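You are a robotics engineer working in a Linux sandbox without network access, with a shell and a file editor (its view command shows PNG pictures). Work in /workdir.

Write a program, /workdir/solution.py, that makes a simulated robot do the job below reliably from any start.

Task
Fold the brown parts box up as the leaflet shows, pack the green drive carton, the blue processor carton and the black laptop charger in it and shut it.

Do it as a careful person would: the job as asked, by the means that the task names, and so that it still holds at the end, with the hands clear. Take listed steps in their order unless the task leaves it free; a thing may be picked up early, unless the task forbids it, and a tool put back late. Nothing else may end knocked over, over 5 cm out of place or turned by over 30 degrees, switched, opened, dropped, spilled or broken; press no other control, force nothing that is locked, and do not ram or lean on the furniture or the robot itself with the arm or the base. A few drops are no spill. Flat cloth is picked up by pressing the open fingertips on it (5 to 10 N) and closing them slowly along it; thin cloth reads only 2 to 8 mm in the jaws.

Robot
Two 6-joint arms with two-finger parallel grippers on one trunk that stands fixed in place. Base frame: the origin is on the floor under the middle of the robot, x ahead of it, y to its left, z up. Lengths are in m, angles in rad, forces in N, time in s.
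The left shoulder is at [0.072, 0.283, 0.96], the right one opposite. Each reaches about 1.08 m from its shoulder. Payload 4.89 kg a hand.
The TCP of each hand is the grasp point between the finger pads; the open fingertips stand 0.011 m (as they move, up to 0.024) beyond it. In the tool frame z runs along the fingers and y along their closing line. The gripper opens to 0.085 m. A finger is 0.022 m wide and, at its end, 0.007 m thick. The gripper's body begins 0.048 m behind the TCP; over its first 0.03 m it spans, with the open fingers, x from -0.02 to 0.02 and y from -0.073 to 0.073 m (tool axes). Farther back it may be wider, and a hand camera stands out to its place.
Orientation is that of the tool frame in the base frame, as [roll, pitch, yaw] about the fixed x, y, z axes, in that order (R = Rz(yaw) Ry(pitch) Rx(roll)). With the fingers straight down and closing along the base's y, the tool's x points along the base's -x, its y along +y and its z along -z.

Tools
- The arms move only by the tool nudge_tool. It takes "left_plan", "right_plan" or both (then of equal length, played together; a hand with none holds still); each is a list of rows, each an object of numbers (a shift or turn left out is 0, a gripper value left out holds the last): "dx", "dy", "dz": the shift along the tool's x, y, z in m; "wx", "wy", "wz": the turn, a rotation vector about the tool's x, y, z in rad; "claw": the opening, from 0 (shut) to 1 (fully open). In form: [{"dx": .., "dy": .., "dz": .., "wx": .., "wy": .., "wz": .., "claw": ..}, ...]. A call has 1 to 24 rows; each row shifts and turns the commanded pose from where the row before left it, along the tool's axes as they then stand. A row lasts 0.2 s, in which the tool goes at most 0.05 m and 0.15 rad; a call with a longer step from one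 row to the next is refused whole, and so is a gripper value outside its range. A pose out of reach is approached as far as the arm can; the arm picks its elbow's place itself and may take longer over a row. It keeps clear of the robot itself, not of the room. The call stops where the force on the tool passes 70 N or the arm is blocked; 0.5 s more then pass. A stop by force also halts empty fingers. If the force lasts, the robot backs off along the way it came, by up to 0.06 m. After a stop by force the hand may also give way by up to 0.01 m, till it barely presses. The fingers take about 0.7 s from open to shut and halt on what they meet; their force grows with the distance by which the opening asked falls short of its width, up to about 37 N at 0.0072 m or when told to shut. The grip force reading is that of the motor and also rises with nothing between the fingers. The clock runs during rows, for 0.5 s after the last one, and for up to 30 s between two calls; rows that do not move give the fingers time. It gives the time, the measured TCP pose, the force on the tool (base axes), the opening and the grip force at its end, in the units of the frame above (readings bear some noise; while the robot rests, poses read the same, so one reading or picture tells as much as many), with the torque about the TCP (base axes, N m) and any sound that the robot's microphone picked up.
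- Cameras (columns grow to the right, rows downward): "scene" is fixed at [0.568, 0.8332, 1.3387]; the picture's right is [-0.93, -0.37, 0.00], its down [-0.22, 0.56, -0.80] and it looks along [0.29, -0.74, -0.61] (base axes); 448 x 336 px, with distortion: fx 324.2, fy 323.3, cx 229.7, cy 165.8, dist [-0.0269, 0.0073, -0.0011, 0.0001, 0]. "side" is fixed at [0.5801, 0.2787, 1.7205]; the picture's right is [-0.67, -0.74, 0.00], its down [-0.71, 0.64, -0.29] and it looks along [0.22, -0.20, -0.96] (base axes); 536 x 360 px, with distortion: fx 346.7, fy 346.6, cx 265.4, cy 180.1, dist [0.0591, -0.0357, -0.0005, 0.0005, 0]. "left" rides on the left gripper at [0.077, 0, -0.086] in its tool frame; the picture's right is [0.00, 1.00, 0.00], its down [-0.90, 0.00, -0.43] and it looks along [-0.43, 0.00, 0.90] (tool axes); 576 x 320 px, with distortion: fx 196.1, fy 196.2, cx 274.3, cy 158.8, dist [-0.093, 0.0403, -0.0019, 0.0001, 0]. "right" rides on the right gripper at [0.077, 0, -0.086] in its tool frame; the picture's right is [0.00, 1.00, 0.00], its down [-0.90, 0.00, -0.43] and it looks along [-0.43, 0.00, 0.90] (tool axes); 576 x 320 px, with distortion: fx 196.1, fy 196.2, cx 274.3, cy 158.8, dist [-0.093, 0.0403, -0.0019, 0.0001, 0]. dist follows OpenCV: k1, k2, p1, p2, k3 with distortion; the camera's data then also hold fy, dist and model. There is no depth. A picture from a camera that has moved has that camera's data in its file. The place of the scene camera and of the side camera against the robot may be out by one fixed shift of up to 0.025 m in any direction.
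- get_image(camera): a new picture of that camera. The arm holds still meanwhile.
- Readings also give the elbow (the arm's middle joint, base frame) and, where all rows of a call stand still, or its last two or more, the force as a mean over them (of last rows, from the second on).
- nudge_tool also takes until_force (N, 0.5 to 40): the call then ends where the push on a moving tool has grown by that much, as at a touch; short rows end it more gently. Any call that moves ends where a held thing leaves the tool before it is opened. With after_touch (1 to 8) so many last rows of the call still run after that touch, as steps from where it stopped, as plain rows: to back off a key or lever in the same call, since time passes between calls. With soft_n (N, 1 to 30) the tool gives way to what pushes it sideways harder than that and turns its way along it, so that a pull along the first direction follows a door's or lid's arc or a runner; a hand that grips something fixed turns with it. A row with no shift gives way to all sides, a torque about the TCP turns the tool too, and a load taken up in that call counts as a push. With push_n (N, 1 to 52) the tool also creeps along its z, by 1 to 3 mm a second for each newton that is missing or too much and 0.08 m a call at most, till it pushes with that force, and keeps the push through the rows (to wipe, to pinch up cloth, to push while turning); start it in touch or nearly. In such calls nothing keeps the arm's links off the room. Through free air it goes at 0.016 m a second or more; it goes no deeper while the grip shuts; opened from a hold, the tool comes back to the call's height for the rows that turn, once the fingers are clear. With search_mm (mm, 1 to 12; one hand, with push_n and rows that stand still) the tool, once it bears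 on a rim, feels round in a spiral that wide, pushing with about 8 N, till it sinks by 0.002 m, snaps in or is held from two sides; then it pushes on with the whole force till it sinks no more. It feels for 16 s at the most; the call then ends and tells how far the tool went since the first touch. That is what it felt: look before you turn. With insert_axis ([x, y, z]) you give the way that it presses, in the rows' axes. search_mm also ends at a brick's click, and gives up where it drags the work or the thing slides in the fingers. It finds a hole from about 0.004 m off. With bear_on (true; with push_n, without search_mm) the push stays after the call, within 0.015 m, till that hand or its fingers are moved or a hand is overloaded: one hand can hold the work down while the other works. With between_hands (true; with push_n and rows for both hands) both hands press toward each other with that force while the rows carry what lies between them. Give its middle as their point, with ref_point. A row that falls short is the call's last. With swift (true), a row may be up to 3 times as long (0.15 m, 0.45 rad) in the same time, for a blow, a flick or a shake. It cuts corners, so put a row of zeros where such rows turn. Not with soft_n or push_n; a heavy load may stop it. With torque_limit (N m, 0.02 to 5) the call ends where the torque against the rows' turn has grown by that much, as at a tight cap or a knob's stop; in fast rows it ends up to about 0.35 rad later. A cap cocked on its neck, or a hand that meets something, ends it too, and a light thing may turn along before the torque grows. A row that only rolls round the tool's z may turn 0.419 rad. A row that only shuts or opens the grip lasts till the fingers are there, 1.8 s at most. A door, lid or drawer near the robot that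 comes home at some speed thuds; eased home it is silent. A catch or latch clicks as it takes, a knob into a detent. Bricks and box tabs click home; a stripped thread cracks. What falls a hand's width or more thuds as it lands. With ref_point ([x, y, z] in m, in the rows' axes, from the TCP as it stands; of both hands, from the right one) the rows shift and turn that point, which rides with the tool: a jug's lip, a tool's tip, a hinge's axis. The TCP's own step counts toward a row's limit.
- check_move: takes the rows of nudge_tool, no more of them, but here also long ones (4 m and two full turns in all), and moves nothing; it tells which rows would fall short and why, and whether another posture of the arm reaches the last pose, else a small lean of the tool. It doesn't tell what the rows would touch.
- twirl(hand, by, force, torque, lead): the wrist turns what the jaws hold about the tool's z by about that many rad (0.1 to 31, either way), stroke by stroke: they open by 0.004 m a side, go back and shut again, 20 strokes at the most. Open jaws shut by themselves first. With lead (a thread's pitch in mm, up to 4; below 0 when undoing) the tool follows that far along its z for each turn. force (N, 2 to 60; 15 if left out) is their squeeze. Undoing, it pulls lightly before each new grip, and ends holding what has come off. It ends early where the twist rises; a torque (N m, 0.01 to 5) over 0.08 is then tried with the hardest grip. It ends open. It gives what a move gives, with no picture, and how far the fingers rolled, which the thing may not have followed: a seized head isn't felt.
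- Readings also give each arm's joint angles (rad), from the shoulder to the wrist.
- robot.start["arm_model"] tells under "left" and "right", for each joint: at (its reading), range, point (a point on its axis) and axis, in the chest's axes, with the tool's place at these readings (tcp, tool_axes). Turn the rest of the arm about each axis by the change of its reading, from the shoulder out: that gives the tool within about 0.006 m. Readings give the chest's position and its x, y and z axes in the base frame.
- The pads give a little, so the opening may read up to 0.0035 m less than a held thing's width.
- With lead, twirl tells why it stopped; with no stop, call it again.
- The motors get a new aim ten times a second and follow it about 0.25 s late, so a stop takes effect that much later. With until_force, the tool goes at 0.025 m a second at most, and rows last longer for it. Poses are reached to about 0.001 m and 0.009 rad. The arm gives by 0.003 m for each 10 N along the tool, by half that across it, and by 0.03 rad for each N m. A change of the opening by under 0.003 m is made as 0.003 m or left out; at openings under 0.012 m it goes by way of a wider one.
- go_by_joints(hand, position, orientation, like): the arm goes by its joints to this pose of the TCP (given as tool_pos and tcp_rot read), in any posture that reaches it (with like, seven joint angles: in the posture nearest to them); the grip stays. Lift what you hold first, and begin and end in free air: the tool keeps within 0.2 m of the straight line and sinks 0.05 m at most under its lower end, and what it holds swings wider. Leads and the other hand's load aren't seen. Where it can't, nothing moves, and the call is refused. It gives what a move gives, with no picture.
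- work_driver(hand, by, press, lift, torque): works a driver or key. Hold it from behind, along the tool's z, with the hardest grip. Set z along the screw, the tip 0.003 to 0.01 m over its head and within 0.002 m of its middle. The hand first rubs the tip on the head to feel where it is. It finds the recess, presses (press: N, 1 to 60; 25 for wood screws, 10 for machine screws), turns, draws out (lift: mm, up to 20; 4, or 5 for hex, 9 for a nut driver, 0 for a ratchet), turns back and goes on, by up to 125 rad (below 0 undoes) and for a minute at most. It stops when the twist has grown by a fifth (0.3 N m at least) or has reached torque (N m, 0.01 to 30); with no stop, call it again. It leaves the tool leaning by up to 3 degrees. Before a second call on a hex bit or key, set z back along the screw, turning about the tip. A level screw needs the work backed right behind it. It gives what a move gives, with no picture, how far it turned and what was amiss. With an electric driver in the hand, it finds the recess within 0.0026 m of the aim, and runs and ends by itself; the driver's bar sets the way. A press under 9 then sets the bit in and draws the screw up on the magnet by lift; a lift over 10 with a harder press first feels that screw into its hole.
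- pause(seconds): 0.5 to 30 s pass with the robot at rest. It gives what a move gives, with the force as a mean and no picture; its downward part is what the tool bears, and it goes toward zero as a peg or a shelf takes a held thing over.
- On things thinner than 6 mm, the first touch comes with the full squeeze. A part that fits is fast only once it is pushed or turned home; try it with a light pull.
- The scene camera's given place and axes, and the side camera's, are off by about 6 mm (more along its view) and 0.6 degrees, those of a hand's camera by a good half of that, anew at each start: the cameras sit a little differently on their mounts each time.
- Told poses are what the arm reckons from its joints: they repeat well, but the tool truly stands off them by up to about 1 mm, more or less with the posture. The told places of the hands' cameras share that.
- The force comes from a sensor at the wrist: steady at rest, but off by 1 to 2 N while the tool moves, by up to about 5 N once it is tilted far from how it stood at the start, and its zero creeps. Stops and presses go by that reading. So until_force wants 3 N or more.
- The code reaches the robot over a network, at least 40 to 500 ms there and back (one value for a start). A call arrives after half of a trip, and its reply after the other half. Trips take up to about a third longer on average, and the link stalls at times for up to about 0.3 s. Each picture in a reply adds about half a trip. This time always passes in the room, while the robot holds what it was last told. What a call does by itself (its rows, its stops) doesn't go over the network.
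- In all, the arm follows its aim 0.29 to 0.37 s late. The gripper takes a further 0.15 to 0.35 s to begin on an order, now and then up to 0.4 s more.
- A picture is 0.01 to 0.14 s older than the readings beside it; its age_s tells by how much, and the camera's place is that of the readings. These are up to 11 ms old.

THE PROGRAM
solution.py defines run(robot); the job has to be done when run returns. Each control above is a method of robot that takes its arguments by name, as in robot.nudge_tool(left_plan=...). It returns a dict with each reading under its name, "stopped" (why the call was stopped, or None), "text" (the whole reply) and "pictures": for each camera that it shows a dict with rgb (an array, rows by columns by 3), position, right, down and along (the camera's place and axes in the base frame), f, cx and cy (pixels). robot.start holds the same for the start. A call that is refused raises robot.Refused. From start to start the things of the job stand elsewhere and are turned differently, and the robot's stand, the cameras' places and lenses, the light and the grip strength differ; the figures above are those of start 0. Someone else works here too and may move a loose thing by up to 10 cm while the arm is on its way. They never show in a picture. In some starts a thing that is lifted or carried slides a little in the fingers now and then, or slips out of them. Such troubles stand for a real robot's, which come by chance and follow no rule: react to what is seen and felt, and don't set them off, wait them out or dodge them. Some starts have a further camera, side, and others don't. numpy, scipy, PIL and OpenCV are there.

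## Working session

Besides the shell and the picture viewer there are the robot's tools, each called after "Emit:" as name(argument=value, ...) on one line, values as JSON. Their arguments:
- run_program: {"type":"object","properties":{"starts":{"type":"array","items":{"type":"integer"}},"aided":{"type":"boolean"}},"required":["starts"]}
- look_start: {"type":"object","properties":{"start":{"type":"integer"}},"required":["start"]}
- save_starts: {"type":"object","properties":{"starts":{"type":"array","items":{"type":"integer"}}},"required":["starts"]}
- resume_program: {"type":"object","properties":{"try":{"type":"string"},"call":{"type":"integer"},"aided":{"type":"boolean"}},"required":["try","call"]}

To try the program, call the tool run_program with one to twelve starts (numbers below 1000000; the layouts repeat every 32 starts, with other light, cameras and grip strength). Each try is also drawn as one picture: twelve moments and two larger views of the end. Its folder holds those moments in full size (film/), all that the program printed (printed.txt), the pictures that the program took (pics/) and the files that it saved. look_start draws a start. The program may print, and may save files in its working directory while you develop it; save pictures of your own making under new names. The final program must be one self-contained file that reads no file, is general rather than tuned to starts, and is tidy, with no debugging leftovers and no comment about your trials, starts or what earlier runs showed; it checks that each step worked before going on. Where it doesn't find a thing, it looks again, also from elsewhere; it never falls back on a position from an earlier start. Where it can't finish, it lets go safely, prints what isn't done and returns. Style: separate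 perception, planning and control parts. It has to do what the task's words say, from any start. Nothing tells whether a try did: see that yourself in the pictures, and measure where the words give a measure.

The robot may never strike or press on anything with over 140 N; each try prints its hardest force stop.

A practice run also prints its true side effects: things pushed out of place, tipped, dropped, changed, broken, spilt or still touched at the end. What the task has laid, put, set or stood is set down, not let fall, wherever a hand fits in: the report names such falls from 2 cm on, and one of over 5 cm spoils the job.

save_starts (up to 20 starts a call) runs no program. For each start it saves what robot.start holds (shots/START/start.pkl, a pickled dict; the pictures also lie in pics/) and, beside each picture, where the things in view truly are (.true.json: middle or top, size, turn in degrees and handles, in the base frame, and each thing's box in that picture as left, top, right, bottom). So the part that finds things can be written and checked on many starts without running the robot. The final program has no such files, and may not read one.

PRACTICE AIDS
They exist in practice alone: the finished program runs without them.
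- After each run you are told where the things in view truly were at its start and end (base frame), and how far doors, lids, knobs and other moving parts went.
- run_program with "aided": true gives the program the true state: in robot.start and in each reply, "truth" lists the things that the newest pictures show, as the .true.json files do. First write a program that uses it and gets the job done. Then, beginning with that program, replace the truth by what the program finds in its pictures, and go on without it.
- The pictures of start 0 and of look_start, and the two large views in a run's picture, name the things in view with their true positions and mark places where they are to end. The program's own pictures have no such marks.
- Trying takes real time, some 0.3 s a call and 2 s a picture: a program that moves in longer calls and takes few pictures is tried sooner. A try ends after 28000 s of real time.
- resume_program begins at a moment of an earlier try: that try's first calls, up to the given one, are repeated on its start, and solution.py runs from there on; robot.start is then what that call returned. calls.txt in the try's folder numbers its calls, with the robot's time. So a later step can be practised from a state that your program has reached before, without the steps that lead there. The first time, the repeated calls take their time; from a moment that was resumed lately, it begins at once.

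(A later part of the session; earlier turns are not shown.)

```bash
cd /workdir && cat dev/src/3*.py
```

```text
# ======================================================================================
# Planning
# ======================================================================================

FULL_GAP = 85.0
FLANK = 11.0                # half a finger's width
CAMERA = np.array([77.0, 0.0, -86.0])
SHELF = (215.0, -25.0)      # the shelf fills what lies beyond this x and right of this y of the bench
OVERHANG_PLACE = 58.0       # the box's middle from the bench's edge: its near side then hangs over
DRAG_LAG = 7.0              # by how far a dragging fingertip trails its aim
CARRY_HEIGHT = 72.0         # of a carried thing's underside, which clears the walls
# What the fingers keep off in the box's frame: the tray, widened for their knuckles, and the open lid.
TRAY_OBSTACLES = (rectangle(-108, 108, -94, 90), rectangle(-150, 150, 50, 240))
OPEN_LID = slab(rectangle(-95, 95, 105, 240), 170)

Grasp = namedtuple('Grasp', 'frame gap')
# The stretch that an arm has to spare, its wrist's angles, and balls (middle, radius) round its links.
Posture = namedtuple('Posture', 'spare pitch roll balls')


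class Way(namedtuple('Way', 'tip turn gap asked', defaults=(0.0, None))):
    """A waypoint: the point between the fingertips' ends at the opening `gap`, and the hand's attitude.

    `asked` is the opening asked of the fingers, where that is another.
    """

    def moved(self, by):
        return self._replace(tip=np.add(self.tip, by))

    def at_height(self, z):
        return self._replace(tip=np.append(self.tip[:2], z))

    def drawn_back(self, by):
        return self.moved(-by * self.turn[:, 2])

    def asking(self, opening):
        return self._replace(asked=opening)


def attitude(yaw=0.0, lean=0.0, toward=0.0):
    """Fingers down, turned by `yaw`; the hand's back then leans toward the bearing `toward`.

    At yaw 0 the camera is on the robot's side and the fingers close along y.
    """
    return about(about(UP, toward) @ Y, lean) @ about(UP, yaw) @ np.diag([-1.0, 1.0, -1.0])


def tool_pose(frame, way):
    turn = frame.turn @ way.turn
    return frame.world(way.tip) - tip_reach(way.gap) * turn[:, 2], turn


class Arm:
    """Where an arm's links go, and how its wrist is bent, for a pose of its tool."""

    def __init__(self, model, chest):
        points = 1000 * (np.array(model['point']) + chest)
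        across, roll = np.array(model['axis'][1]), np.array(model['axis'][6])
        self.shoulder = points[0]
        self.offset = (points[5] - points[0]) @ across
        self.upper = np.linalg.norm(np.cross(points[3] - points[1], across))
        self.fore = np.linalg.norm(np.cross(points[4] - points[3], across))
        self.wrist = np.linalg.norm(np.cross(points[6] - points[5], roll))
        self.hand = abs((1000 * (np.array(model['tcp']) + chest) - points[5]) @ roll)
        self.most_pitch, self.most_roll = np.degrees([model['range'][4][1], model['range'][6][1]])

    def posture(self, tcp, turn):
        middle = tcp - self.hand * turn[:, 2]
        reach = middle - self.shoulder
        bearing = np.arctan2(reach[1], reach[0]) - np.arcsin(self.offset / np.hypot(*reach[:2]))
        ahead, across = np.array([[np.cos(bearing), np.sin(bearing), 0], [-np.sin(bearing), np.cos(bearing), 0]])
        back = np.cross(across, turn[:, 2])
        back /= np.linalg.norm(back)
        fore_end = middle + self.wrist * back - self.offset * across
        span = fore_end - self.shoulder
        length = np.linalg.norm(span)
        slope = np.arctan2(span[2], span @ ahead) - np.arccos(
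            min((self.fore ** 2 + length ** 2 - self.upper ** 2) / (2 * self.fore * length), 1))
        pitch = 90 + np.degrees(np.arctan2(-back[2], -back @ ahead) - slope)
        roll = np.degrees(np.arctan2(-back @ turn[:, 1], back @ turn[:, 0]))
        balls = [(fore_end, 72), (middle + self.wrist * back, 60), (middle, 60), (tcp + turn @ CAMERA, 32),
                 (tcp - 120 * turn[:, 2], 45)] + [(tcp + turn @ [0, side * 60, -62], 22) for side in (-1, 1)]
        balls += [(fore_end - share * span, 50) for share in (0.08, 0.16, 0.24)]
        return Posture(self.upper + self.fore - length, pitch, roll, balls)

    def leeway(self, bench, frame, ways):
        """How far the arm stays from its limits and from the shelf at the worst of these waypoints."""
        margins = []
        for way in ways:
            posture = self.posture(*tool_pose(frame, way))
            margins += [posture.spare - 3, 3 * (self.most_pitch - posture.pitch), self.most_roll - 10 - abs(posture.roll)]
            for middle, radius in posture.balls:
                x, y, _ = bench.local(middle)
                margins.append(np.hypot(max(SHELF[0] - x, 0), max(y - SHELF[1], 0)) - radius - 10)
        return min(margins)

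    def first_within_reach(self, bench, frame, attitudes, ways_at):
        """The first attitude at which the waypoints `ways_at` it are well within reach, or else the best one."""
        return max(attitudes, key=lambda turn: min(self.leeway(bench, frame, ways_at(turn)), 12))

    def halfway(self, first, last):
        """The pose between two others by which the wrist doesn't roll against its stop."""
        tcp = (first[0] + last[0]) / 2
        turn = first[1] @ Rotation.from_rotvec(Rotation.from_matrix(first[1].T @ last[1]).as_rotvec() / 2).as_matrix()
        roll = (self.posture(*first[:2]).roll + self.posture(*last[:2]).roll) / 2
        if abs(wrap(roll - self.posture(tcp, turn).roll)) > 90:
            axis = first[1][:, 2] + last[1][:, 2]
            axis /= np.linalg.norm(axis)
            turn = Rotation.align_vectors([axis], [first[1][:, 2]])[0].as_matrix() @ first[1]
            turn = turn @ about(UP, roll - self.posture(tcp, turn).roll)
        return tcp, turn, last[2]


def outline_of(polygons, spacing=14.0):
    return np.vstack([along_outline(corners, spacing)[0] for corners in polygons])[:, :2]


def placed(points, places):
    """Flat points, moved to each of the places (x, y, yaw)."""
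    places = np.asarray(places, float)
    turned = (points[:, 0] + 1j * points[:, 1]) * np.exp(1j * np.radians(places[..., 2:]))
    return np.stack([turned.real, turned.imag], -1) + places[..., None, :2]


def choose_place(clearance, bench, polygons, wanted_y):
    """A place at the bench's edge where this outline is free, near the base frame's `wanted_y`."""
    places = np.array([(OVERHANG_PLACE, y, 0.0) for y in np.arange(200.0, 600.0, 2)])
    rings = [np.mean(corners, axis=0) * (1 - share) + np.array(corners) * share
             for corners in polygons for share in (1.0, 0.7, 0.4, 0.1)]
    room = clearance.at(placed(outline_of(rings), places)).min(1)
    best = np.argmax(np.minimum(room, 22) - 0.03 * abs(places[:, 1] + bench.y - wanted_y))
    if room[best] < -8:
        raise Setback("there is no room for the box at the bench's edge")
    return places[best]


def folding_place(clearance, bench):
    """Where the flat blank is folded, with room for the fingers beside it."""
    fingers = rectangle(-180, 180, -135, 135)
    return choose_place(clearance, bench, [panel.corners for panel in PANELS.values()] + [fingers], 160.0)


def packing_place(clearance, bench):
    """Where the tray gets its lid and is packed, with room for the fingers at both ends."""
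    return choose_place(clearance, bench, [rectangle(-100, 100, -112, 340), rectangle(-165, 165, 190, 270)], 110.0)


def plan_slide(clearance, start, goal):
    """Places (x, y, yaw) by which the blank slides from start to goal past the obstacles, in short turns."""
    def shifted(places, by):
        return np.concatenate([placed(np.array([[0.0, by]]), places)[..., 0, :], places[..., 2:]], -1)

    start, goal = shifted(np.array(start), BLANK_MIDDLE), shifted(np.array(goal), BLANK_MIDDLE)
    goal[2] = start[2] + wrap(goal[2] - start[2])
    outline = outline_of([panel.corners for name, panel in PANELS.items() if name != 'floor'], 25.0) - [0, BLANK_MIDDLE]
    weights = np.array([1.0, 1.0, 2.5])

    def cost(routes):
        legs = np.diff(routes, axis=1)
        places = routes[:, :-1, None] + legs[:, :, None] * np.linspace(0.02, 0.98, 14)[:, None]
        points = placed(outline, places)
        room = clearance.at(points.reshape(-1, len(outline), 2)).min(1).reshape(places.shape[:3])
        room = np.minimum(room, places[..., 0] - 30)
        length = np.linalg.norm(legs * weights, axis=2)
        return np.sum(length * np.mean(1 + (np.maximum(20 - room, 0) / 6) ** 3, axis=2), axis=1)

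    random = np.random.default_rng(0)
    route = np.linspace(start, goal, 4)
    for spread in (70, 50, 35, 25, 15, 10):
        routes = np.tile(route, (300, 1, 1))
        routes[1:, 1:3] += random.normal(size=(299, 2, 3)) * [spread, spread, spread * (0.1 + abs(goal - start)[2] / 200)]
        route = routes[np.argmin(cost(routes))]
    if np.hypot(*(goal - start)[:2]) < 25 and abs(goal - start)[2] > 2:
        route[1:3, 0] += 25         # it turns more readily while it slides
    stops = [start]
    for corner in route[1:]:
        pieces = int(abs(corner - stops[-1])[2] // 30) + 1
        stops += list(np.linspace(stops[-1], corner, pieces + 1)[1:])
    return shifted(np.array(stops), -BLANK_MIDDLE)


def finger_spots(places, sign):
    """Points of the blank to the left (1) or right (-1) of its middle that stay on the bench at all these places.

    The farthest from the middle come first, as they turn the blank best.
    """
    yaw = np.mean([places[0][2], places[-1][2]])
    polygons = [np.float32(panel.corners) for panel in PANELS.values()]
    ring = np.array([spoke(X, angle)[[0, 2]] for angle in range(0, 360, 45)]) * 22
    for radius, aside in itertools.product((175, 160, 140, 115, 100, 85), (0, 15, -15, 30, -30)):
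        point = np.array([0, BLANK_MIDDLE]) + placed(np.array([[0, sign * radius]]), [0, 0, aside - yaw])[0]
        on_card = all(any(cv2.pointPolygonTest(corners, tuple(map(float, point + offset)), False) >= 0
                          for corners in polygons) for offset in ring)
        if on_card and placed(point[None], places)[:, 0, 0].min() > 25:
            yield point


def plan_drag(arms, bench, stops):
    """Waypoints in the bench's frame for the two fingertips that take the blank through the stops."""
    places = np.vstack([np.linspace(start, end, 5)[:-1] for start, end in zip(stops, stops[1:])] + [stops[-1]])

    def best_path(side, sign, leans):
        options = []
        for point in itertools.islice(finger_spots(places, sign), 12):
            track = placed(point[None], places)[:, 0]
            last_leg = track[-1] - track[-2]
            track = np.vstack([track, track[-1] + DRAG_LAG * last_leg / max(np.linalg.norm(last_leg), 0.5)])
            for lean in leans:
                path = [Way(np.append(spot, 0), attitude(0, *lean)) for spot in track]
                options.append((arms[side].leeway(bench, bench, path), path))
                if options[-1][0] > 15:
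                    return path
        leeway, path = max(options, key=lambda option: option[0], default=(-1, None))
        if leeway < 0:
            raise Setback(f'there is no room for the {side} hand on the blank')
        return path

    return {'left': best_path('left', 1, [(15, 90)]),
            'right': best_path('right', -1, [(15, -90), (0, 0), (15, -150), (30, -150), (40, -170)])}


def room_for(points, obstacles):
    """The least distance from the points to the obstacles, each a frame and a rectangle or a block in it."""
    gaps = [np.inf]
    for frame, corners in obstacles:
        low, high = np.min(corners, axis=0), np.max(corners, axis=0)
        local = frame.local(points)[:, :len(low)]
        beyond = np.maximum(low - local, local - high)
        gaps.append(np.min(np.linalg.norm(np.maximum(beyond, 0), axis=1) + np.minimum(beyond.max(1), 0)))
    return min(gaps)


def in_tray(box, frame):
    x, y, _ = box.local(frame.origin)
    return abs(x) < HALF_WIDTH and abs(y) < HALF_DEPTH


def berth_of(thing, box):
    """The frame of the grasp with which the thing is set into the tray."""
    return box.child(*thing.berth, 90, CARD)


def well_packed(thing, box, frame):
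    """Whether the thing lies clear of where the lid's wings and flap go, and of the berths yet to be filled."""
    outline = frame.world(along_outline(thing.corners, 3.0)[0])
    berths = [(berth_of(other, box).child(0, 0, other.grip_yaw), other.corners)
              for other in THINGS[THINGS.index(thing) + 1:]]
    x, y, _ = box.local(outline).T
    return abs(x).max() < 83 and y.min() > -60 and y.max() < 74 and room_for(outline, berths) > 3


def holding(thing):
    """The hand with the thing between its fingers, in the frame of a grasp."""
    return Way(thing.grip_height * UP, attitude(), thing.grip, thing.grip - thing.squeeze)


def plan_grasp(arm, bench, thing, frame, obstacles, margin=0.0):
    """The best upright grasp of the thing, or None."""
    options = []
    for yaw in thing.grip_yaw + np.arange(0.0, 360.0, thing.period):
        hand = frame.child(0, 0, yaw)
        for gap in np.minimum(thing.grip + np.array([20.0, 11.0]), FULL_GAP):
            ways = [Way([0, 0, z], attitude(), gap) for z in (thing.grip_height, 85)]
            fingers = np.vstack([along_outline(rectangle(-FLANK, FLANK, side * gap / 2, side * (gap / 2 + 10)), 5.0)[0]
                                 for side in (-1, 1)])
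            room = room_for(hand.world(fingers), obstacles)
            if room > 3 + margin and arm.leeway(bench, hand, ways) > margin:
                options.append((min(room, 10) + gap / 4 - abs(wrap(hand.yaw - bench.yaw - 60)) / 60, Grasp(hand, gap)))
    return max(options, default=(0, None))[1]


def plan_fetch(arm, bench, box, thing, frame, obstacles):
    """Where a fingertip can draw the thing so that it can be grasped, and the hand's attitude; or None."""
    start = bench.place_of(frame)
    outline = along_outline(thing.corners, 10.0)[0]
    least = min(room_for(frame.world(outline), obstacles) - 1.0, 6.0)
    spots = np.array(list(itertools.product(np.arange(55.0, 330.0, 15), np.arange(60.0, 480.0, 15))))
    spots = spots[np.argsort(np.linalg.norm(spots - start[:2], axis=1))]
    for margin, spot in itertools.product((18.0, 6.0), spots):
        goal = bench.child(*spot, start[2])
        if box.local(goal.origin)[1] > 0 or room_for(goal.world(outline), obstacles) < margin:
            continue
        path = [bench.child(*place, start[2]) for place in np.linspace(start[:2], spot, 12)]
        if plan_grasp(arm, bench, thing, goal, obstacles, margin) is None:
            continue
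        if room_for(np.vstack([stop.world(outline) for stop in path]), obstacles) < least:
            continue
        for lean, toward in itertools.product((15, 25, 35, 45, 52), (180, 150, 210)):
            turn = attitude(-90, lean, toward)
            ways = [Way([*place, thing.height + z], turn) for place in (start[:2], spot) for z in (0, 70)]
            if arm.leeway(bench, bench, ways) > 8:
                return goal, turn
    return None


def stances(thing, middle):
    """The ways to regard a block as standing on one of its faces: the thing so turned, and the axes under it."""
    for across, upward in itertools.permutations(range(3), 2):
        length, width, height = thing.size[[3 - across - upward, across, upward]]
        turned = thing._replace(length=length, width=width, height=height, grip=width)
        z = middle.turn[:, upward] * np.sign(middle.turn[2, upward])
        for y in (middle.turn[:, across], -middle.turn[:, across]):
            yield turned, Pose(middle.origin - height / 2 * z, np.c_[np.cross(y, z), y, z])


def finger_points(frame, way):
    """Points throughout the fingers."""
    tcp, turn = tool_pose(frame, way)
    points = []
    for sections in (finger_sections(way.gap, -1), finger_sections(way.gap, 1)):
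        for lower, upper in zip(sections, sections[1:]):
            a, b, c, d = np.moveaxis(np.linspace(lower, upper, 7), 1, 0)
            points.append(np.linspace(np.linspace(a, b, 5), np.linspace(c, d, 5), 4).reshape(-1, 3))
    return tcp + np.vstack(points) @ turn.T


def plan_rescue(arm, bench, thing, middle, solids):
    """The best grasp of a thing that lies any way among these solids: the thing as gripped, and the grasp; or None."""
    options = []
    for turned, under in stances(thing, middle):
        if turned.grip > FULL_GAP - 10 or under.turn[2, 2] < 0.6:
            continue
        asides = np.array([0, -0.25, 0.25]) * max(turned.length - 10, 0)
        for aside, depth, play in itertools.product(asides, (20, 14, 9), (18, 11, 7)):
            hand = Pose(under.world(aside * X), under.turn)
            ways = [Way(z * UP, attitude(), min(turned.grip + play, FULL_GAP)) for z in (turned.height - depth, 85)]
            room = room_for(finger_points(hand, ways[0]), solids)
            if room > 0 and arm.leeway(bench, hand, ways) > 0:
                worth = min(room, 6, play / 2) + depth / 5 - abs(aside) / 6 + 6 * under.turn[2, 2] + 2 * under.turn[2, 0]
                options.append((worth, turned._replace(grip_height=turned.height - depth), Grasp(hand, ways[0].gap)))
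    return max(options, key=lambda option: option[0])[1:] if options else None


def elbow_room(bench, points, obstacles):
    """How far these points are from the obstacles and from the bench's edges."""
    return min(room_for(points, obstacles), bench.local(points)[:, :2].min())


def free_spot(arm, bench, box, obstacles):
    """The roomiest place in front of the tray."""
    spots = [bench.child(x, y) for x in np.arange(70.0, 220.0, 10) for y in np.arange(70.0, 420.0, 10)]
    spots = [spot for spot in spots if box.local(spot.origin)[1] < 0]
    return max(spots, key=lambda spot: min(elbow_room(bench, spot.origin[None], obstacles),
                                           60 + arm.leeway(bench, spot, [Way(100 * UP, attitude())])))


def plan_topple(arm, bench, thing, middle, obstacles):
    """The way of the shut fingers that pushes over a thing that stands on a narrow face, or None."""
    options = []
    for turned, under in stances(thing, middle):
        if under.turn[2, 2] < 0.9 or turned.length != thing.height:
            continue
        foot = Frame(*under.origin[:2], bench.z, np.degrees(np.arctan2(*under.turn[1::-1, 0])))
        fallen = slab(rectangle(0, turned.length / 2 + turned.height, -turned.width / 2, turned.width / 2), 0)
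        start, end, z = -turned.length / 2 - FLANK - 10, turned.height / 2, turned.height - 8
        for turn in (attitude(), attitude(180)):
            ways = [Way(np.array(tip), turn) for tip in ((start, 0, 110), (start, 0, z), (end, 0, z), (end, 0, 110))]
            room = min(elbow_room(bench, foot.world(fallen), obstacles), room_for(foot.world([ways[0].tip]), obstacles))
            if room > 8 and arm.leeway(bench, foot, ways) > 0:
                options.append((room - abs(wrap(foot.yaw - 60)) / 100, foot, ways))
    return max(options, key=lambda option: option[0])[1:] if options else None


class Crease(namedtuple('Crease', 'name hinge out length turn over radius rest')):
    """Waypoints for a fingertip that bends a flat panel up and over its hinge.

    Card springs back, so the panel is pressed to the angle `over`, at `radius`, to `rest` at about a right angle.
    """

    def beside(self, z):
        return Way(self.hinge + self.out * (self.length + FLANK + 6) + z * UP, self.turn)

    def at_edge(self, angle, bite, z):
        return Way(self.hinge + FLANK * self.out + (self.length - bite) * spoke(self.out, angle) + z * UP, self.turn)

    def on_face(self, angle):
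        return Way(self.hinge + FLANK * self.out + self.radius * spoke(self.out, angle)
                   + CARD / 2 * (UP + spoke(self.out, angle - 90)), self.turn)

    def bend_at(self, tip):
        run, rise = (tip - self.hinge) @ self.out - FLANK, tip[2] - CARD / 2
        return np.degrees(np.arctan2(rise, run) + CARD / 2 / np.hypot(run, rise))


def side_crease(name, side):
    return Crease(name, side * HALF_WIDTH * X + 35 * Y, side * X, WALL, attitude(), 148, 40, 89)


def wing_crease(name, side):
    return Crease(name, side * LID_HALF_WIDTH * X + 230 * Y, side * X, TUCK, attitude(), 148, 33, 88)


def flap_crease():
    return Crease('flap', FLAP_HINGE * Y, Y, TUCK, attitude(-90), 136, 33, 81)


def ear_ways(side, end, turn):
    """The open fingers sweep an ear round till they straddle it and its side wall. Gives the way in and out."""
    gap, low = 42.0, 18.0

    def way(inward, outward, z=low):
        return Way(np.array([side * (HALF_WIDTH - inward), end * (EAR_HINGE + outward), z]), turn, gap)

    def sin_cos(angle):
        return np.sin(np.radians(angle)), np.cos(np.radians(angle))

    sweep = [way(44 * sin - 1.5 * cos - 12 - gap / 2, 44 * cos + 1.5 * sin + FLANK)
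             for sin, cos in map(sin_cos, (-25, 0, 15, 30, 45, 60, 75, 90))]
    for radius, (sin, cos) in zip((33, 35, 38), map(sin_cos, (105, 120, 135))):
        sweep.append(way(radius * sin + 1 - gap / 2, radius * cos + 1.5 + FLANK))
    beside = [way(-80 + gap / 2, 44, z)._replace(gap=0.0) for z in (80, low)]
    return beside + sweep[:1] * 3 + sweep + [way(2.5, -22)], sweep[:5:-1] + [way(8, 30, 80)]


LEVEL = about(Y, -83) @ attitude(-90)       # a little downward, or the wrist meets its stop


def front_grip(front, top, gap, x=-74.0):
    """The level hand, round the overhanging end of the inner wall, with the front wall and its top so bent."""
    inner = front + top + (4 if top else 0)
    point = (-HALF_DEPTH * Y + CARD / 2 * UP + WALL * spoke(-Y, front) + WALL_TOP * spoke(-Y, front + top)
             + 32 * spoke(-Y, inner))
    return Way(point + x * X - 0.8 * spoke(-Y, inner + 90), about(X, -inner) @ LEVEL, gap)


def roll_ways():
    """A fingertip stands the front wall up and rolls its upper half inward. Gives the way in and out."""
    top = -77 * Y + 52.5 * UP
    arc = [top + 38 * spoke(-Y, angle) + 1.5 * spoke(-Y, angle - 90) for angle in np.arange(105, 186, 8)]
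    ahead = [(0, -165, 110), (0, -160, 72), (0, -135, 76), (0, -115, 84), (0, -95, 89), (0, -75, 90)]
    inward = ahead + arc + [(0, -38, 44), (0, -39, 40), (0, -40, 36)]
    outward = [(0, -38, 54), (0, -50, 75), (0, -80, 95), (0, -90, 120)]
    return [[Way(np.array(point) - 8 * Y, attitude()) for point in path] for path in (inward, outward)]


def pliers_way(slope):
    """One finger outside the front wall, the other on the inner wall, which slopes down by this angle."""
    inner = -69.5 * Y + 52.5 * UP + 33 * spoke(Y, -slope) + 1.5 * spoke(Y, 90 - slope)
    lean = np.interp(slope, [-23, 0, 25, 50, 70, 90], [38, 28, 18, 9, 3, 0])
    gap = (inner[1] + 78) / np.cos(np.radians(lean))
    return Way(inner - gap / 2 * spoke(Y, lean), attitude(0, lean, -90), gap)


def front_pinch(lean=0.0, z=20.0):
    """The fingers shut on the doubled front wall."""
    return Way(np.array([0, -72, z]), attitude(0, lean, -90), 10.0, 0.0)


def tipped(way, tilt):
    """The waypoint, carried along as the box tips over its floor's back edge."""
    return way._replace(tip=folded('floor', {'floor': tilt}, way.tip), turn=about(-X, tilt) @ way.turn)


def back_hook(angle):
    """A slanting fingertip under the overhanging end of the back wall, which is raised by `angle`.

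    It slants more as it goes, to stay under the lid's wing.
    """
    slant, radius, inward = np.interp(angle, [0, 80], [50, 66]), np.interp(angle, [0, 80], [26, 40]), 12.0
    point = HALF_DEPTH * Y + CARD / 2 * (UP + spoke(Y, angle - 90)) + radius * spoke(Y, angle) - HALF_WIDTH * X
    drop = inward / np.tan(np.radians(slant)) + FLANK / np.sin(np.radians(slant))
    return Way(point + [inward, 12, -drop], attitude(10, slant, 190))


def lid_push(back, lid, radius, lean, depth=0.0):
    """A finger whose flank, `depth` above its tip, touches the lid's outside at `radius` from its hinge."""
    point = (HALF_DEPTH * Y + CARD / 2 * UP + WALL * spoke(Y, back) + radius * spoke(Y, back + lid)
             - CARD / 2 * spoke(Y, back + lid + 90))
    return Way(point + FLANK * spoke(Y, -lean) - depth * spoke(Y, 90 - lean), attitude(-90, lean, 90))


def flap_push(lid, flap, radius):
    """A finger whose corner touches the flap's outside at `radius` from its hinge."""
    lean = 30.0
    point = folded('flap', {'back': 90, 'lid': lid, 'flap': flap}, (FLAP_HINGE + radius) * Y)
    return Way(point - FLANK * spoke(Y, lean), attitude(90, lean, -90))


def shutting_ways():
    """The left finger's way till the wings are in; both fingers' ways till the flap is in; the left one's way home."""
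    swing = [lid_push(*stop) for stop in (
        (15, 0, 141, 22, 18), (28, 2, 141, 26, 18), (38, 8, 142, 30, 16), (45, 13, 142, 30, 14), (55, 20, 142, 30, 10),
        (65, 22, 130, 30), (75, 26, 105, 28), (85, 34, 90, 25), (90, 45, 90, 20), (90, 55, 100, 18), (90, 62, 106, 16))]
    lower = [lid_push(90, lid, radius, 15) for lid, radius in ((62, 106), (69, 112), (74, 117), (78, 120))]
    tuck = [flap_push(*stop) for stop in ((62, 111, 33), (69, 111, 30), (74, 108, 24), (78, 102, 17))]
    home = [lid_push(90, lid, radius, 15) for lid, radius in ((82, 122), (86, 124), (90, 125))]
    return swing, lower, tuck, home
```

```bash
cd /workdir && cat dev/src/4*.py
```

```text
# ======================================================================================
# Control
# ======================================================================================

SIDES = ('left', 'right')
ROWS_A_CALL = 24
STIFFNESS = 2.5             # N per mm by which a pressing hand is commanded on


class Hands:
    """Moves the two hands through waypoints, and reads their forces and cameras."""

    def __init__(self, robot, arms):
        self.robot, self.arms, self.reply = robot, arms, robot.start
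        self.aim = {side: self.pose(side) for side in SIDES}
        self.zero = {side: np.zeros(3) for side in SIDES}
        self.mounts = {side: np.zeros(6) for side in SIDES}
        self.bearing = {}
        self.clicks = 0

    def pose(self, side):
        return (1000 * np.array(self.reply[side + '_tool_pos']),
                Rotation.from_euler('xyz', self.reply[side + '_tcp_rot']).as_matrix())

    def gap(self, side):
        return float(np.clip(1000 * self.reply[side + '_finger_gap'], 0, FULL_GAP))

    def way(self, side, frame):
        """Where the hand is, as a waypoint."""
        tcp, turn = self.pose(side)
        return Way(frame.local(tcp + tip_reach(self.gap(side)) * turn[:, 2]), frame.turn.T @ turn, self.gap(side))

    def force(self, side, frame):
        """The force on the hand since it last hovered."""
        return (np.array(self.reply[side + '_contact_force']) - self.zero[side]) @ frame.turn

    def look(self, side):
        picture = self.robot.get_image(camera=side)['pictures'][side]
        return View(picture, self.mounts[side], *self.pose(side), self.gap(side))

    def wait(self, seconds):
        self.take(self.robot.pause(seconds=seconds))

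    def take(self, reply):
        self.reply = reply
        self.clicks += sum(line.count('click') for line in reply['text'].splitlines() if 'heard' in line)

    def move(self, frame, left=None, right=None, step=40.0, settle=0, carrying=False, **options):
        """Takes the hands through waypoints, by at most `step` a row. Tells whether a touch ended it."""
        paths = {side: [ways] if isinstance(ways, Way) else list(ways)
                 for side, ways in zip(SIDES, (left, right)) if ways is not None}
        self.bearing = {side: spot for side, spot in self.bearing.items() if side not in paths}
        count = max(map(len, paths.values()))
        goals = [{side: (*tool_pose(frame, way), min((way.gap if way.asked is None else way.asked) / FULL_GAP, 1))
                  for side, way in zip(paths, (ways[min(i, len(ways) - 1)] for ways in paths.values()))}
                 for i in range(count)]
        goals += goals[-1:] * settle
        interruptions = 0
        while goals:
            goals = self.subdivide(goals, step)
            batch, goals = goals[:ROWS_A_CALL], goals[ROWS_A_CALL:]
            self.take(self.robot.nudge_tool(**{side + '_plan': self.rows(side, batch) for side in paths}, **options))
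            stopped = self.reply['stopped']
            for side in paths:
                self.aim[side] = self.pose(side) if stopped else batch[-1][side][:2]
            short = [side for side in paths if any(f'{side} hand out of reach' in key for key in self.reply)]
            if short and not self.nearly_there(short, batch[-1]):
                raise Setback(f'the {short[0]} hand cannot reach there')
            if not stopped:
                continue
            if 'left the tool' in stopped and carrying:
                raise Setback('the thing slipped out of the fingers')
            if 'left the tool' in stopped and interruptions < 4:
                row = re.search(r'row (\d+)', stopped)
                goals = batch[int(row.group(1)) - 1 if row else -1:] + goals
                interruptions += 1
            elif 'until_force' in options and 'as much as was asked' in stopped:
                return True
            else:
                raise Setback(stopped)
        return False

    def nearly_there(self, sides, goal):
        for side in sides:
            self.aim[side] = self.pose(side)
        return all(np.linalg.norm(self.aim[side][0] - goal[side][0]) < 6 for side in sides)

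    def subdivide(self, goals, step):
        """Puts poses between the goals, so that each is one row from the last."""
        last, poses, stops = dict(self.aim), [], []
        for before, goal in zip([last] + goals, goals):
            if any(np.trace(before[side][1].T @ goal[side][1]) < 2 for side in goal):
                stops.append({side: self.arms[side].halfway(before[side], goal[side]) for side in goal})
            stops.append(goal)
        for goal in stops:
            shift = {side: goal[side][0] - last[side][0] for side in goal}
            twist = {side: Rotation.from_matrix(last[side][1].T @ goal[side][1]).as_rotvec() for side in goal}
            count = int(np.ceil(max([1.0] + [np.linalg.norm(by) / step - 1e-6 for by in shift.values()]
                                    + [np.linalg.norm(by) / 0.14 - 1e-6 for by in twist.values()])))
            for share in np.arange(1, count + 1) / count:
                poses.append({side: (last[side][0] + share * shift[side],
                                     last[side][1] @ Rotation.from_rotvec(share * twist[side]).as_matrix(), goal[side][2])
                              for side in goal})
            last.update(goal)
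        return poses

    def rows(self, side, poses):
        (tcp, turn), rows = self.aim[side], []
        for pose in poses:
            values = [*turn.T @ (pose[side][0] - tcp) / 1000,
                      *Rotation.from_matrix(turn.T @ pose[side][1]).as_rotvec(), pose[side][2]]
            rows.append({key: round(float(value), 7)
                         for key, value in zip(('dx', 'dy', 'dz', 'wx', 'wy', 'wz', 'claw'), values)})
            tcp, turn = pose[side][:2]
        return rows

    def hover(self, frame, left=None, right=None, step=40.0):
        """Goes to rest in free air; there the commanded pose and the force's zero are read anew."""
        self.move(frame, left, right, step, settle=2)
        for side, ways in zip(SIDES, (left, right)):
            if ways is not None:
                self.aim[side] = self.pose(side)
                self.zero[side] = np.array(self.reply[side + '_contact_force'])

    def press(self, side, frame, way, direction, force, travel):
        """Shifts the hand from `way` along `direction` till it presses with `force`. Gives the shift."""
        shift = 0.0
        for _ in range(4):
            missing = force + self.force(side, frame) @ direction
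            wanted = float(np.clip(shift + missing / STIFFNESS, -travel, travel))
            if abs(missing) < 0.7 + 0.1 * force or wanted == shift:
                break
            shift = wanted
            self.move(frame, **{side: way.moved(shift * direction)}, step=2)
        return shift

    def hold(self, side, frame, spot, turn, force):
        """Bears down on a spot with the shut fingers, and stays so while the other hand works."""
        if self.bearing.get(side) == spot and self.force(side, frame)[2] > 0.6 * force:
            return
        way = Way(np.array(spot, float), turn)
        self.rise(side, frame, way.tip[2] + 90)
        self.move(frame, **{side: way.moved(100 * UP)})
        self.hover(frame, **{side: way.moved(15 * UP)}, step=15)
        self.move(frame, **{side: way}, step=8)
        eased = [way.moved(-by * X) for by in (0, 0, 0, 0, 0, 1.3, 2.7, 4, 4, 4, 4)]
        self.move(frame, **{side: eased}, push_n=force, bear_on=True, insert_axis=[float(v) for v in turn.T @ -UP])
        if self.force(side, frame)[2] < 0.6 * force or abs(self.way(side, frame).tip[2] - way.tip[2] + 3) > 9:
            raise Setback("the hand doesn't bear on the box")
        self.bearing[side] = spot

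    def rise(self, side, frame, height, opening=None):
        """Goes straight up to this height if the hand is lower, or at least to above the walls."""
        way = self.way(side, frame).asking(opening)
        if way.tip[2] < height - 12:
            self.aim[side] = self.pose(side)
            bears = side in self.bearing
            try:
                self.hover(frame, **{side: way.at_height(height + 16 * bears)}, step=10 if bears else 40)
            except Setback:
                if self.way(side, frame).tip[2] < 95:
                    raise

    def draw_out(self, side, frame):
        """Draws a low, slanting hand back, as it may be under something."""
        way = self.way(side, frame)
        if way.turn[2, 2] > -0.7 and way.tip[2] < 100 and way.turn[0, 2] > 0.6:
            self.aim[side] = self.pose(side)
            self.move(frame, **{side: way.moved(-50 * X)}, step=10)

    def release(self, side, frame):
        """Opens fingers that grip something by a little."""
        if self.gap(side) > 2 and self.reply[side + '_finger_force'] > 3:
            self.aim[side] = self.pose(side)
            self.move(frame, **{side: self.way(side, frame).asking(self.gap(side) + 12)}, settle=3)
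```

```bash
cd /workdir && sed -n 1,330p dev/src/5*.py
```

```text
# ======================================================================================
# The job
# ======================================================================================

TRIES = 3
PACKING_TRIES = 6
SAFE_HEIGHT = 125.0
LOOKOUTS = {'left': Way([0, 200, 220], attitude(-90), FULL_GAP), 'right': Way([0, -110, 200], attitude(90), FULL_GAP)}
BENCH_LOOKOUTS = [Way([x, y, 240], attitude(yaw), FULL_GAP)
                  for x, y, yaw in ((130, 110, 90), (90, 150, 0), (130, 260, 90), (150, 190, 45))]
TRAY_LOOKOUTS = [Way([x, y, 230], attitude(yaw), FULL_GAP) for x, y, yaw in ((20, -20, 0), (0, 10, 90), (60, -90, 0), (-20, -50, 0))]
FALL_LOOKOUTS = [Way([x, y, 135], attitude(yaw), FULL_GAP)
                 for x, y, yaw in ((55, -85, 0), (55, 85, 0), (-85, 55, 90), (85, 55, 90), (-20, 0, 0), (0, -20, 90))]
PARKED = {'left': Way([0, 340, 220], attitude(-90)), 'right': Way([-10, -280, 220], attitude(90))}


class Job:
    def __init__(self, robot):
        chest = np.array(robot.start['chest position'])
        self.arms = {side: Arm(robot.start['arm_model'][side], chest) for side in SIDES}
        self.hands = Hands(robot, self.arms)
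        self.bench = self.box = self.clearance = self.packing_place = None
        self.bends, self.things = {}, {}
        self.packed, self.tumbled = set(), set()
        self.astray = None          # about where the thing being packed is, if it doesn't lie flat on the bench

    def steps(self):
        return [
            ('find the flat box', self.survey),
            ("slide it to the bench's edge", self.slide_blank),
            ('fold up the near side wall', partial(self.fold_side, 'near side', NEAR)),
            ('fold up the far side wall', partial(self.fold_side, 'far side', FAR)),
            ('fold in the far back ear', partial(self.fold_ear, 'far back ear', FAR, 1)),
            ('fold in the near back ear', partial(self.fold_ear, 'near back ear', NEAR, 1)),
            ('fold in the far front ear', partial(self.fold_ear, 'far front ear', FAR, -1)),
            ('fold in the near front ear', partial(self.fold_ear, 'near front ear', NEAR, -1)),
            ('raise the front wall', self.raise_front),
            ('roll the front wall over the ears', self.roll_front),
            ("lock the front wall's tabs", self.lock_front),
            ('draw the tray toward the things', self.shift_tray),
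            ('raise the back wall', self.raise_back),
            ("fold the lid's near wing", partial(self.fold_lid_edge, wing_crease('near wing', NEAR), 160)),
            ("fold the lid's far wing", partial(self.fold_lid_edge, wing_crease('far wing', FAR), 160)),
            ("fold the lid's flap", partial(self.fold_lid_edge, flap_crease(), 185)),
            ('set the tray level again', self.level_tray),
            *[(f'pack the {thing.name}', partial(self.pack, thing)) for thing in THINGS],
            ('push the box fully onto the bench', self.push_in),
            ('shut the lid', self.shut),
        ]

    def attempt(self, step):
        tries = PACKING_TRIES if getattr(step, 'func', None) == self.pack else TRIES
        for number in range(tries):
            try:
                if number and self.bends:
                    self.inspect(*SIDES)
                return step()
            except Setback as setback:
                if number == tries - 1:
                    raise
                print(f'Trying again, as {setback}.')
                self.let_go()

    def let_go(self):
        """Eases the grips and lifts the hands clear."""
        frame = self.box or Frame(0.0, 0.0, BENCH_HEIGHT, 0.0)
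        for side in SIDES:
            with suppress(Setback):
                self.hands.release(side, frame)
                self.hands.draw_out(side, frame)
                self.hands.rise(side, frame, SAFE_HEIGHT)

    # ---- Looking ----

    def look_from(self, frame, **ways):
        self.hands.hover(frame, **ways)
        return [self.hands.look(side) for side in ways]

    def survey(self):
        level = Frame(0.0, 0.0, BENCH_HEIGHT, 0.0)
        wide = []
        for x, y, z in ((640, 90, 290), (560, 30, 340), (660, 170, 360)):
            wide = self.look_from(level, left=Way([x, y + 240, z], attitude(), FULL_GAP),
                                  right=Way([x, y - 240, z], attitude(), FULL_GAP))
            with suppress(Setback):
                self.bench = find_bench(wide, BENCH_HEIGHT)
                self.box = find_blank(wide, self.bench).frame
                break
        else:
            raise Setback("the bench and the flat box aren't in view")
        close = self.look_from(self.bench, left=Way([170, 560, 240], attitude(-90), FULL_GAP),
                               right=Way([130, 100, 240], attitude(90), FULL_GAP))
        self.box = calibrate([(self.box, wide), (find_blank(close, self.bench).frame, close)], self.hands.mounts)[-1]
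        self.bench = fit_bench(wide + close, self.bench)
        self.spot_things(wide + close)
        self.clearance = Clearance(wide + close, self.bench, self.box, self.things)
        self.packing_place = packing_place(self.clearance, self.bench)

    def refind_blank(self, views):
        """Tells by how far the flat blank is off where it was thought to be."""
        fit = fit_box(views, self.box, {})
        if support(fit) < 0.6:
            fit = find_blank(views, self.bench)
        error, self.box = self.box.place_of(fit.frame), fit.frame
        return np.linalg.norm(error)

    def inspect(self, *sides, bent=None):
        """Finds the box's place anew, and checks that the hinges in `bent` are bent at least about so."""
        bent = bent or {}
        for side in sides:
            self.hands.rise(side, self.box, 170 if 'back' in self.bends else SAFE_HEIGHT)
        views = self.look_from(self.box, **{side: LOOKOUTS[side] for side in sides})
        fit = find_box(views, self.box, {**self.bends, **bent})
        self.box = fit.frame
        for name, bend in bent.items():
            if not looks_bent(views, self.box, {**fit.bends, name: bend}, name):
                raise Setback(f"the {name} hasn't stayed folded")
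        self.bends.update(bent, **{name: fit.bends[name] for name in ('floor', 'back', 'lid') if name in fit.bends})

    def find(self, views, thing, area, x_span, y_span):
        return find_thing(views, thing, area, x_span, y_span, print_up=thing not in self.tumbled)

    def spot_things(self, views):
        """Notes the things that these views show on the bench, and gives them."""
        seen = {thing: self.find(views, thing, self.bench, (0, 460), (0, 700))
                for thing in THINGS if thing not in self.packed}
        seen = {thing: frame for thing, frame in seen.items() if frame and not (self.bends and in_tray(self.box, frame))}
        self.things.update(seen)
        return seen

    def tour(self, frame, lookouts):
        """The right camera's view from each of these lookouts that is within reach."""
        self.hands.rise('right', self.bench, 100)
        for way in lookouts:
            if self.arms['right'].leeway(self.bench, frame, [way]) > 0:
                yield self.look_from(frame, right=way)[0]

    def locate(self, thing):
        """Finds the thing on the bench, after laying it there again if it has gone astray."""
        if self.astray is not None:
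            self.recover(thing)
        if not any(thing in self.spot_things([view]) for view in self.tour(self.bench, BENCH_LOOKOUTS)):
            self.astray = self.things.get(thing, self.box).origin
            raise Setback(f"the {thing.name} isn't in view")

    def still_there(self, thing, frame, way):
        """Looks at the thing from a waypoint over it, and corrects its place. Tells whether that was near."""
        last = self.things[thing]
        for aside in (0, -55):
            views = self.look_from(frame, right=way.moved(aside * way.turn[:, 0] + abs(aside) / 2 * UP))
            seen = self.find(views, thing, last, (-140, 140), (-140, 140))
            if seen:
                self.things[thing] = seen
                x, y, yaw = last.place_of(seen)
                return np.hypot(x, y) < 8 and abs(wrap(yaw, thing.period)) < 10
        self.locate(thing)
        return False

    def examine(self, thing):
        """The pose of the middle of the thing that has gone astray, from views all round it."""
        for x, y, _ in (self.astray, self.box.origin, self.bench.world([130, 120, 0])):
            area = Frame(x, y, self.bench.z, self.bench.yaw)
            views = list(itertools.islice(self.tour(area, FALL_LOOKOUTS), 4))
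            middle = find_fallen(views, thing, area, self.box) if len(views) > 1 else None
            if middle:
                return middle
        self.astray = None
        raise Setback(f"the {thing.name} isn't in view")

    # ---- Sliding the blank ----

    def slide_blank(self):
        goal = folding_place(self.clearance, self.bench)
        for _ in range(14):
            start = self.bench.place_of(self.box)
            x, y, yaw = self.bench.child(*goal).place_of(self.box)
            if abs(x) < 6 and abs(y) < 12 and abs(yaw) < 4 and abs(x + 160 * np.radians(yaw)) < 8:
                break
            stops = plan_slide(self.clearance, start, goal)
            self.drag(stops[:max(2, np.argmax(np.append(abs(stops[:, 2] - start[2]) > 42, True)))])
        else:
            raise Setback("the blank doesn't follow the fingers")
        self.inspect(*SIDES)

    def drag(self, stops):
        """Presses two fingertips on the blank and takes it through the stops."""
        hands, bench = self.hands, self.bench
        paths = plan_drag(self.arms, bench, stops)

        def at(index, z, gap=0.0):
            return {side: path[index].at_height(z)._replace(gap=gap) for side, path in paths.items()}

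        if self.refind_blank(self.look_from(bench, **at(0, 110, FULL_GAP))) > 12:
            return
        hands.hover(bench, **at(0, 60))
        hands.hover(bench, **at(0, 40))
        if not hands.move(bench, **at(0, -15), step=5, until_force=4):
            raise Setback("the fingers don't find the blank")
        hands.move(bench, **at(0, -2), step=3)
        if min(hands.force(side, bench)[2] for side in SIDES) < 5:
            raise Setback("the fingers don't bear on the blank")
        felt = hands.way('left', bench).tip[2] - CARD
        hands.move(bench, **{side: [way.at_height(felt - 2) for way in path] for side, path in paths.items()}, step=6)
        hands.move(bench, **at(-1, 30), step=10)
        self.box = bench.child(*stops[-1], z=felt)
        self.bench = bench.child(0, 0, z=felt)
        self.refind_blank(self.look_from(bench, **at(-1, 150, FULL_GAP)))

    # ---- Folding ----

    def bite(self, crease, z, force):
        """Sets the left fingertip against a flat panel's edge.

        Gives the crease as felt and the depth of the bite, which is None if the panel stands up already.
        """
        hands, box = self.hands, self.box
        first = crease.at_edge(0, 5, z)
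        hands.move(box, left=[crease.beside(z + 1.5), crease.at_edge(0, 0, z + 1), first], step=3)
        depth = 5 + hands.press('left', box, first, -crease.out, force, 9)
        if hands.force('left', box) @ crease.out < 0.4 * force:
            return crease, None
        felt = (hands.way('left', box).tip - crease.at_edge(0, 0, z).tip) @ crease.out
        return crease._replace(hinge=crease.hinge + felt * crease.out), depth + felt

    def prise(self, crease):
        """On the bench there is no getting under an edge, so friction lifts the panel till it keeps a set."""
        hands, box = self.hands, self.box
        for force in (16, 18, 21):
            felt, depth = self.bite(crease, -2.5, force)
            if depth is None:
                return crease, None
            hands.move(box, left=[felt.at_edge(angle, depth + angle / 25, -2.5 * max(1 - angle / 20, 0))
                                  for angle in np.linspace(0, 38, 7)[1:]])
            lifted = hands.force('left', box) @ crease.out > 4
            hands.move(box, left=[felt.beside(25).moved(3 * crease.out), felt.beside(1.5)])
            if lifted:
                return felt, depth
        raise Setback(f'the {crease.name} slips off the fingertip')

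    def bend(self, crease):
        """The left fingertip bends a flat panel over, while the right hand holds the box down."""
        hands, box, out = self.hands, self.box, crease.out
        overhangs = out[0] < 0
        hands.rise('left', box, 100)
        hands.hover(box, left=[crease.beside(100), crease.beside(-10 if overhangs else 5)])
        if overhangs:
            start, low = 0, -10
            crease, depth = self.bite(crease, low - 1, 12)
        else:
            start, low = 12, 1 - crease.length * np.sin(np.radians(12))
            crease, depth = self.prise(crease)
            hands.move(box, left=crease.at_edge(start, 5, low - 1), step=4)
        hands.move(box, left=[crease.at_edge(angle, 5, low) for angle in np.linspace(start, 65, 12)])
        if depth is not None and hands.force('left', box) @ out < 1.5:
            raise Setback(f'the {crease.name} slipped off the fingertip')
        aim = crease.over + 3
        hands.move(box, left=[crease.on_face(angle) for angle in np.linspace(80, aim, 10)], step=6)
        for _ in range(3):
            missing = crease.over - crease.bend_at(hands.way('left', box).tip)
            if missing < 1:
                break
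            aim += 1.6 * missing
            hands.move(box, left=crease.on_face(aim), step=3)
        hands.wait(15)
        clear = crease.on_face(85).moved(22 * out)
        hands.move(box, left=[crease.on_face(angle) for angle in (125, 105, 85)] + [clear, clear.moved(45 * UP)], step=12)
        self.inspect('left', bent={crease.name: crease.rest})

    def hold_floor(self, side):
        if side == 'right':
            self.hands.hold('right', self.box, (0, -50, 7), attitude(0, 30, -90), 45)
        else:
            self.hands.hold('left', self.box, (-10, 35, 7), attitude(0, 30, 90), 35)

    def hold_tray(self):
        self.hands.hold('right', self.box, (0, -5, 8), attitude(90, 22, -90), 35)

    def fold_side(self, name, side):
        self.hold_floor('right')
        self.bend(side_crease(name, side))

    def fold_ear(self, name, side, end):
        """Sweeps the ear round and pinches it against its side wall, from where it springs back square."""
        hands = self.hands
        if end > 0:
            hand, turn, pinch = 'left', attitude(-90), 12
            self.hold_floor('right')
        else:
            if 'right' in hands.bearing:
                self.inspect('right')
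            leans = [attitude(90, lean, -110) for lean in (10, 15, 20, 25, 30)]
            turn = self.arms['right'].first_within_reach(self.bench, self.box, leans, lambda at: ear_ways(side, -1, at)[0])
            hand, pinch = 'right', 15
            self.hold_floor('left')
        inward, outward = ear_ways(side, end, turn)
        hands.hover(self.box, **{hand: [inward[0].at_height(SAFE_HEIGHT), inward[0]]})
        hands.move(self.box, **{hand: inward}, step=12, settle=1)
        hands.move(self.box, **{hand: inward[-1].asking(pinch)}, settle=4)
        hands.move(self.box, **{hand: [inward[-1]] * 3 + outward}, step=12)
        self.inspect(hand, bent={name: 88})

    def raise_front(self):
        """The level right hand takes the front wall's overhanging end and swings it up."""
        hands, box = self.hands, self.box
        self.hold_floor('left')
        tipping = [Way([-70, -166, 130], attitude(), 25), Way([-90, -166, 130], about(Y, -45) @ attitude(-45), 25),
                   Way([-110, -166, 70], LEVEL, 25)]
        hands.hover(box, right=tipping + [front_grip(0, 0, 25, -106)])
        hands.move(box, right=front_grip(0, 0, 25), step=10)
        hands.move(box, right=front_grip(0, 0, 5.5), settle=4)
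        hands.move(box, right=[front_grip(front, 4, 5.5) for front in np.linspace(0, 90, 14)[1:]]
                   + [front_grip(90, top, 5.5) for top in np.linspace(4, 40, 6)[1:]])
        hands.wait(5)
        hands.move(box, right=[front_grip(90 - 40 * share, 40 - 22 * share, 5.5) for share in np.linspace(0, 1, 8)[1:]])
        hands.move(box, right=[front_grip(50, 18, 24)] * 6 + [front_grip(50, 18, 24, -102)], step=15)
        hands.hover(box, right=[Way([-106, -150, 150], about(Y, -60) @ attitude()), Way([0, -175, 150], attitude())])
        self.inspect('right', bent={'front': 51, 'top': 13})

    def roll_front(self):
        hands, box = self.hands, self.box
        self.hold_floor('left')
        inward, outward = roll_ways()
        hands.hover(box, right=[inward[0].at_height(160), inward[0]])
        hands.move(box, right=inward, step=9)
        if hands.force('right', box)[2] < 3:
            raise Setback("the front wall doesn't bear against the fingertip")
        hands.wait(5)
        hands.move(box, right=outward, step=12)
```

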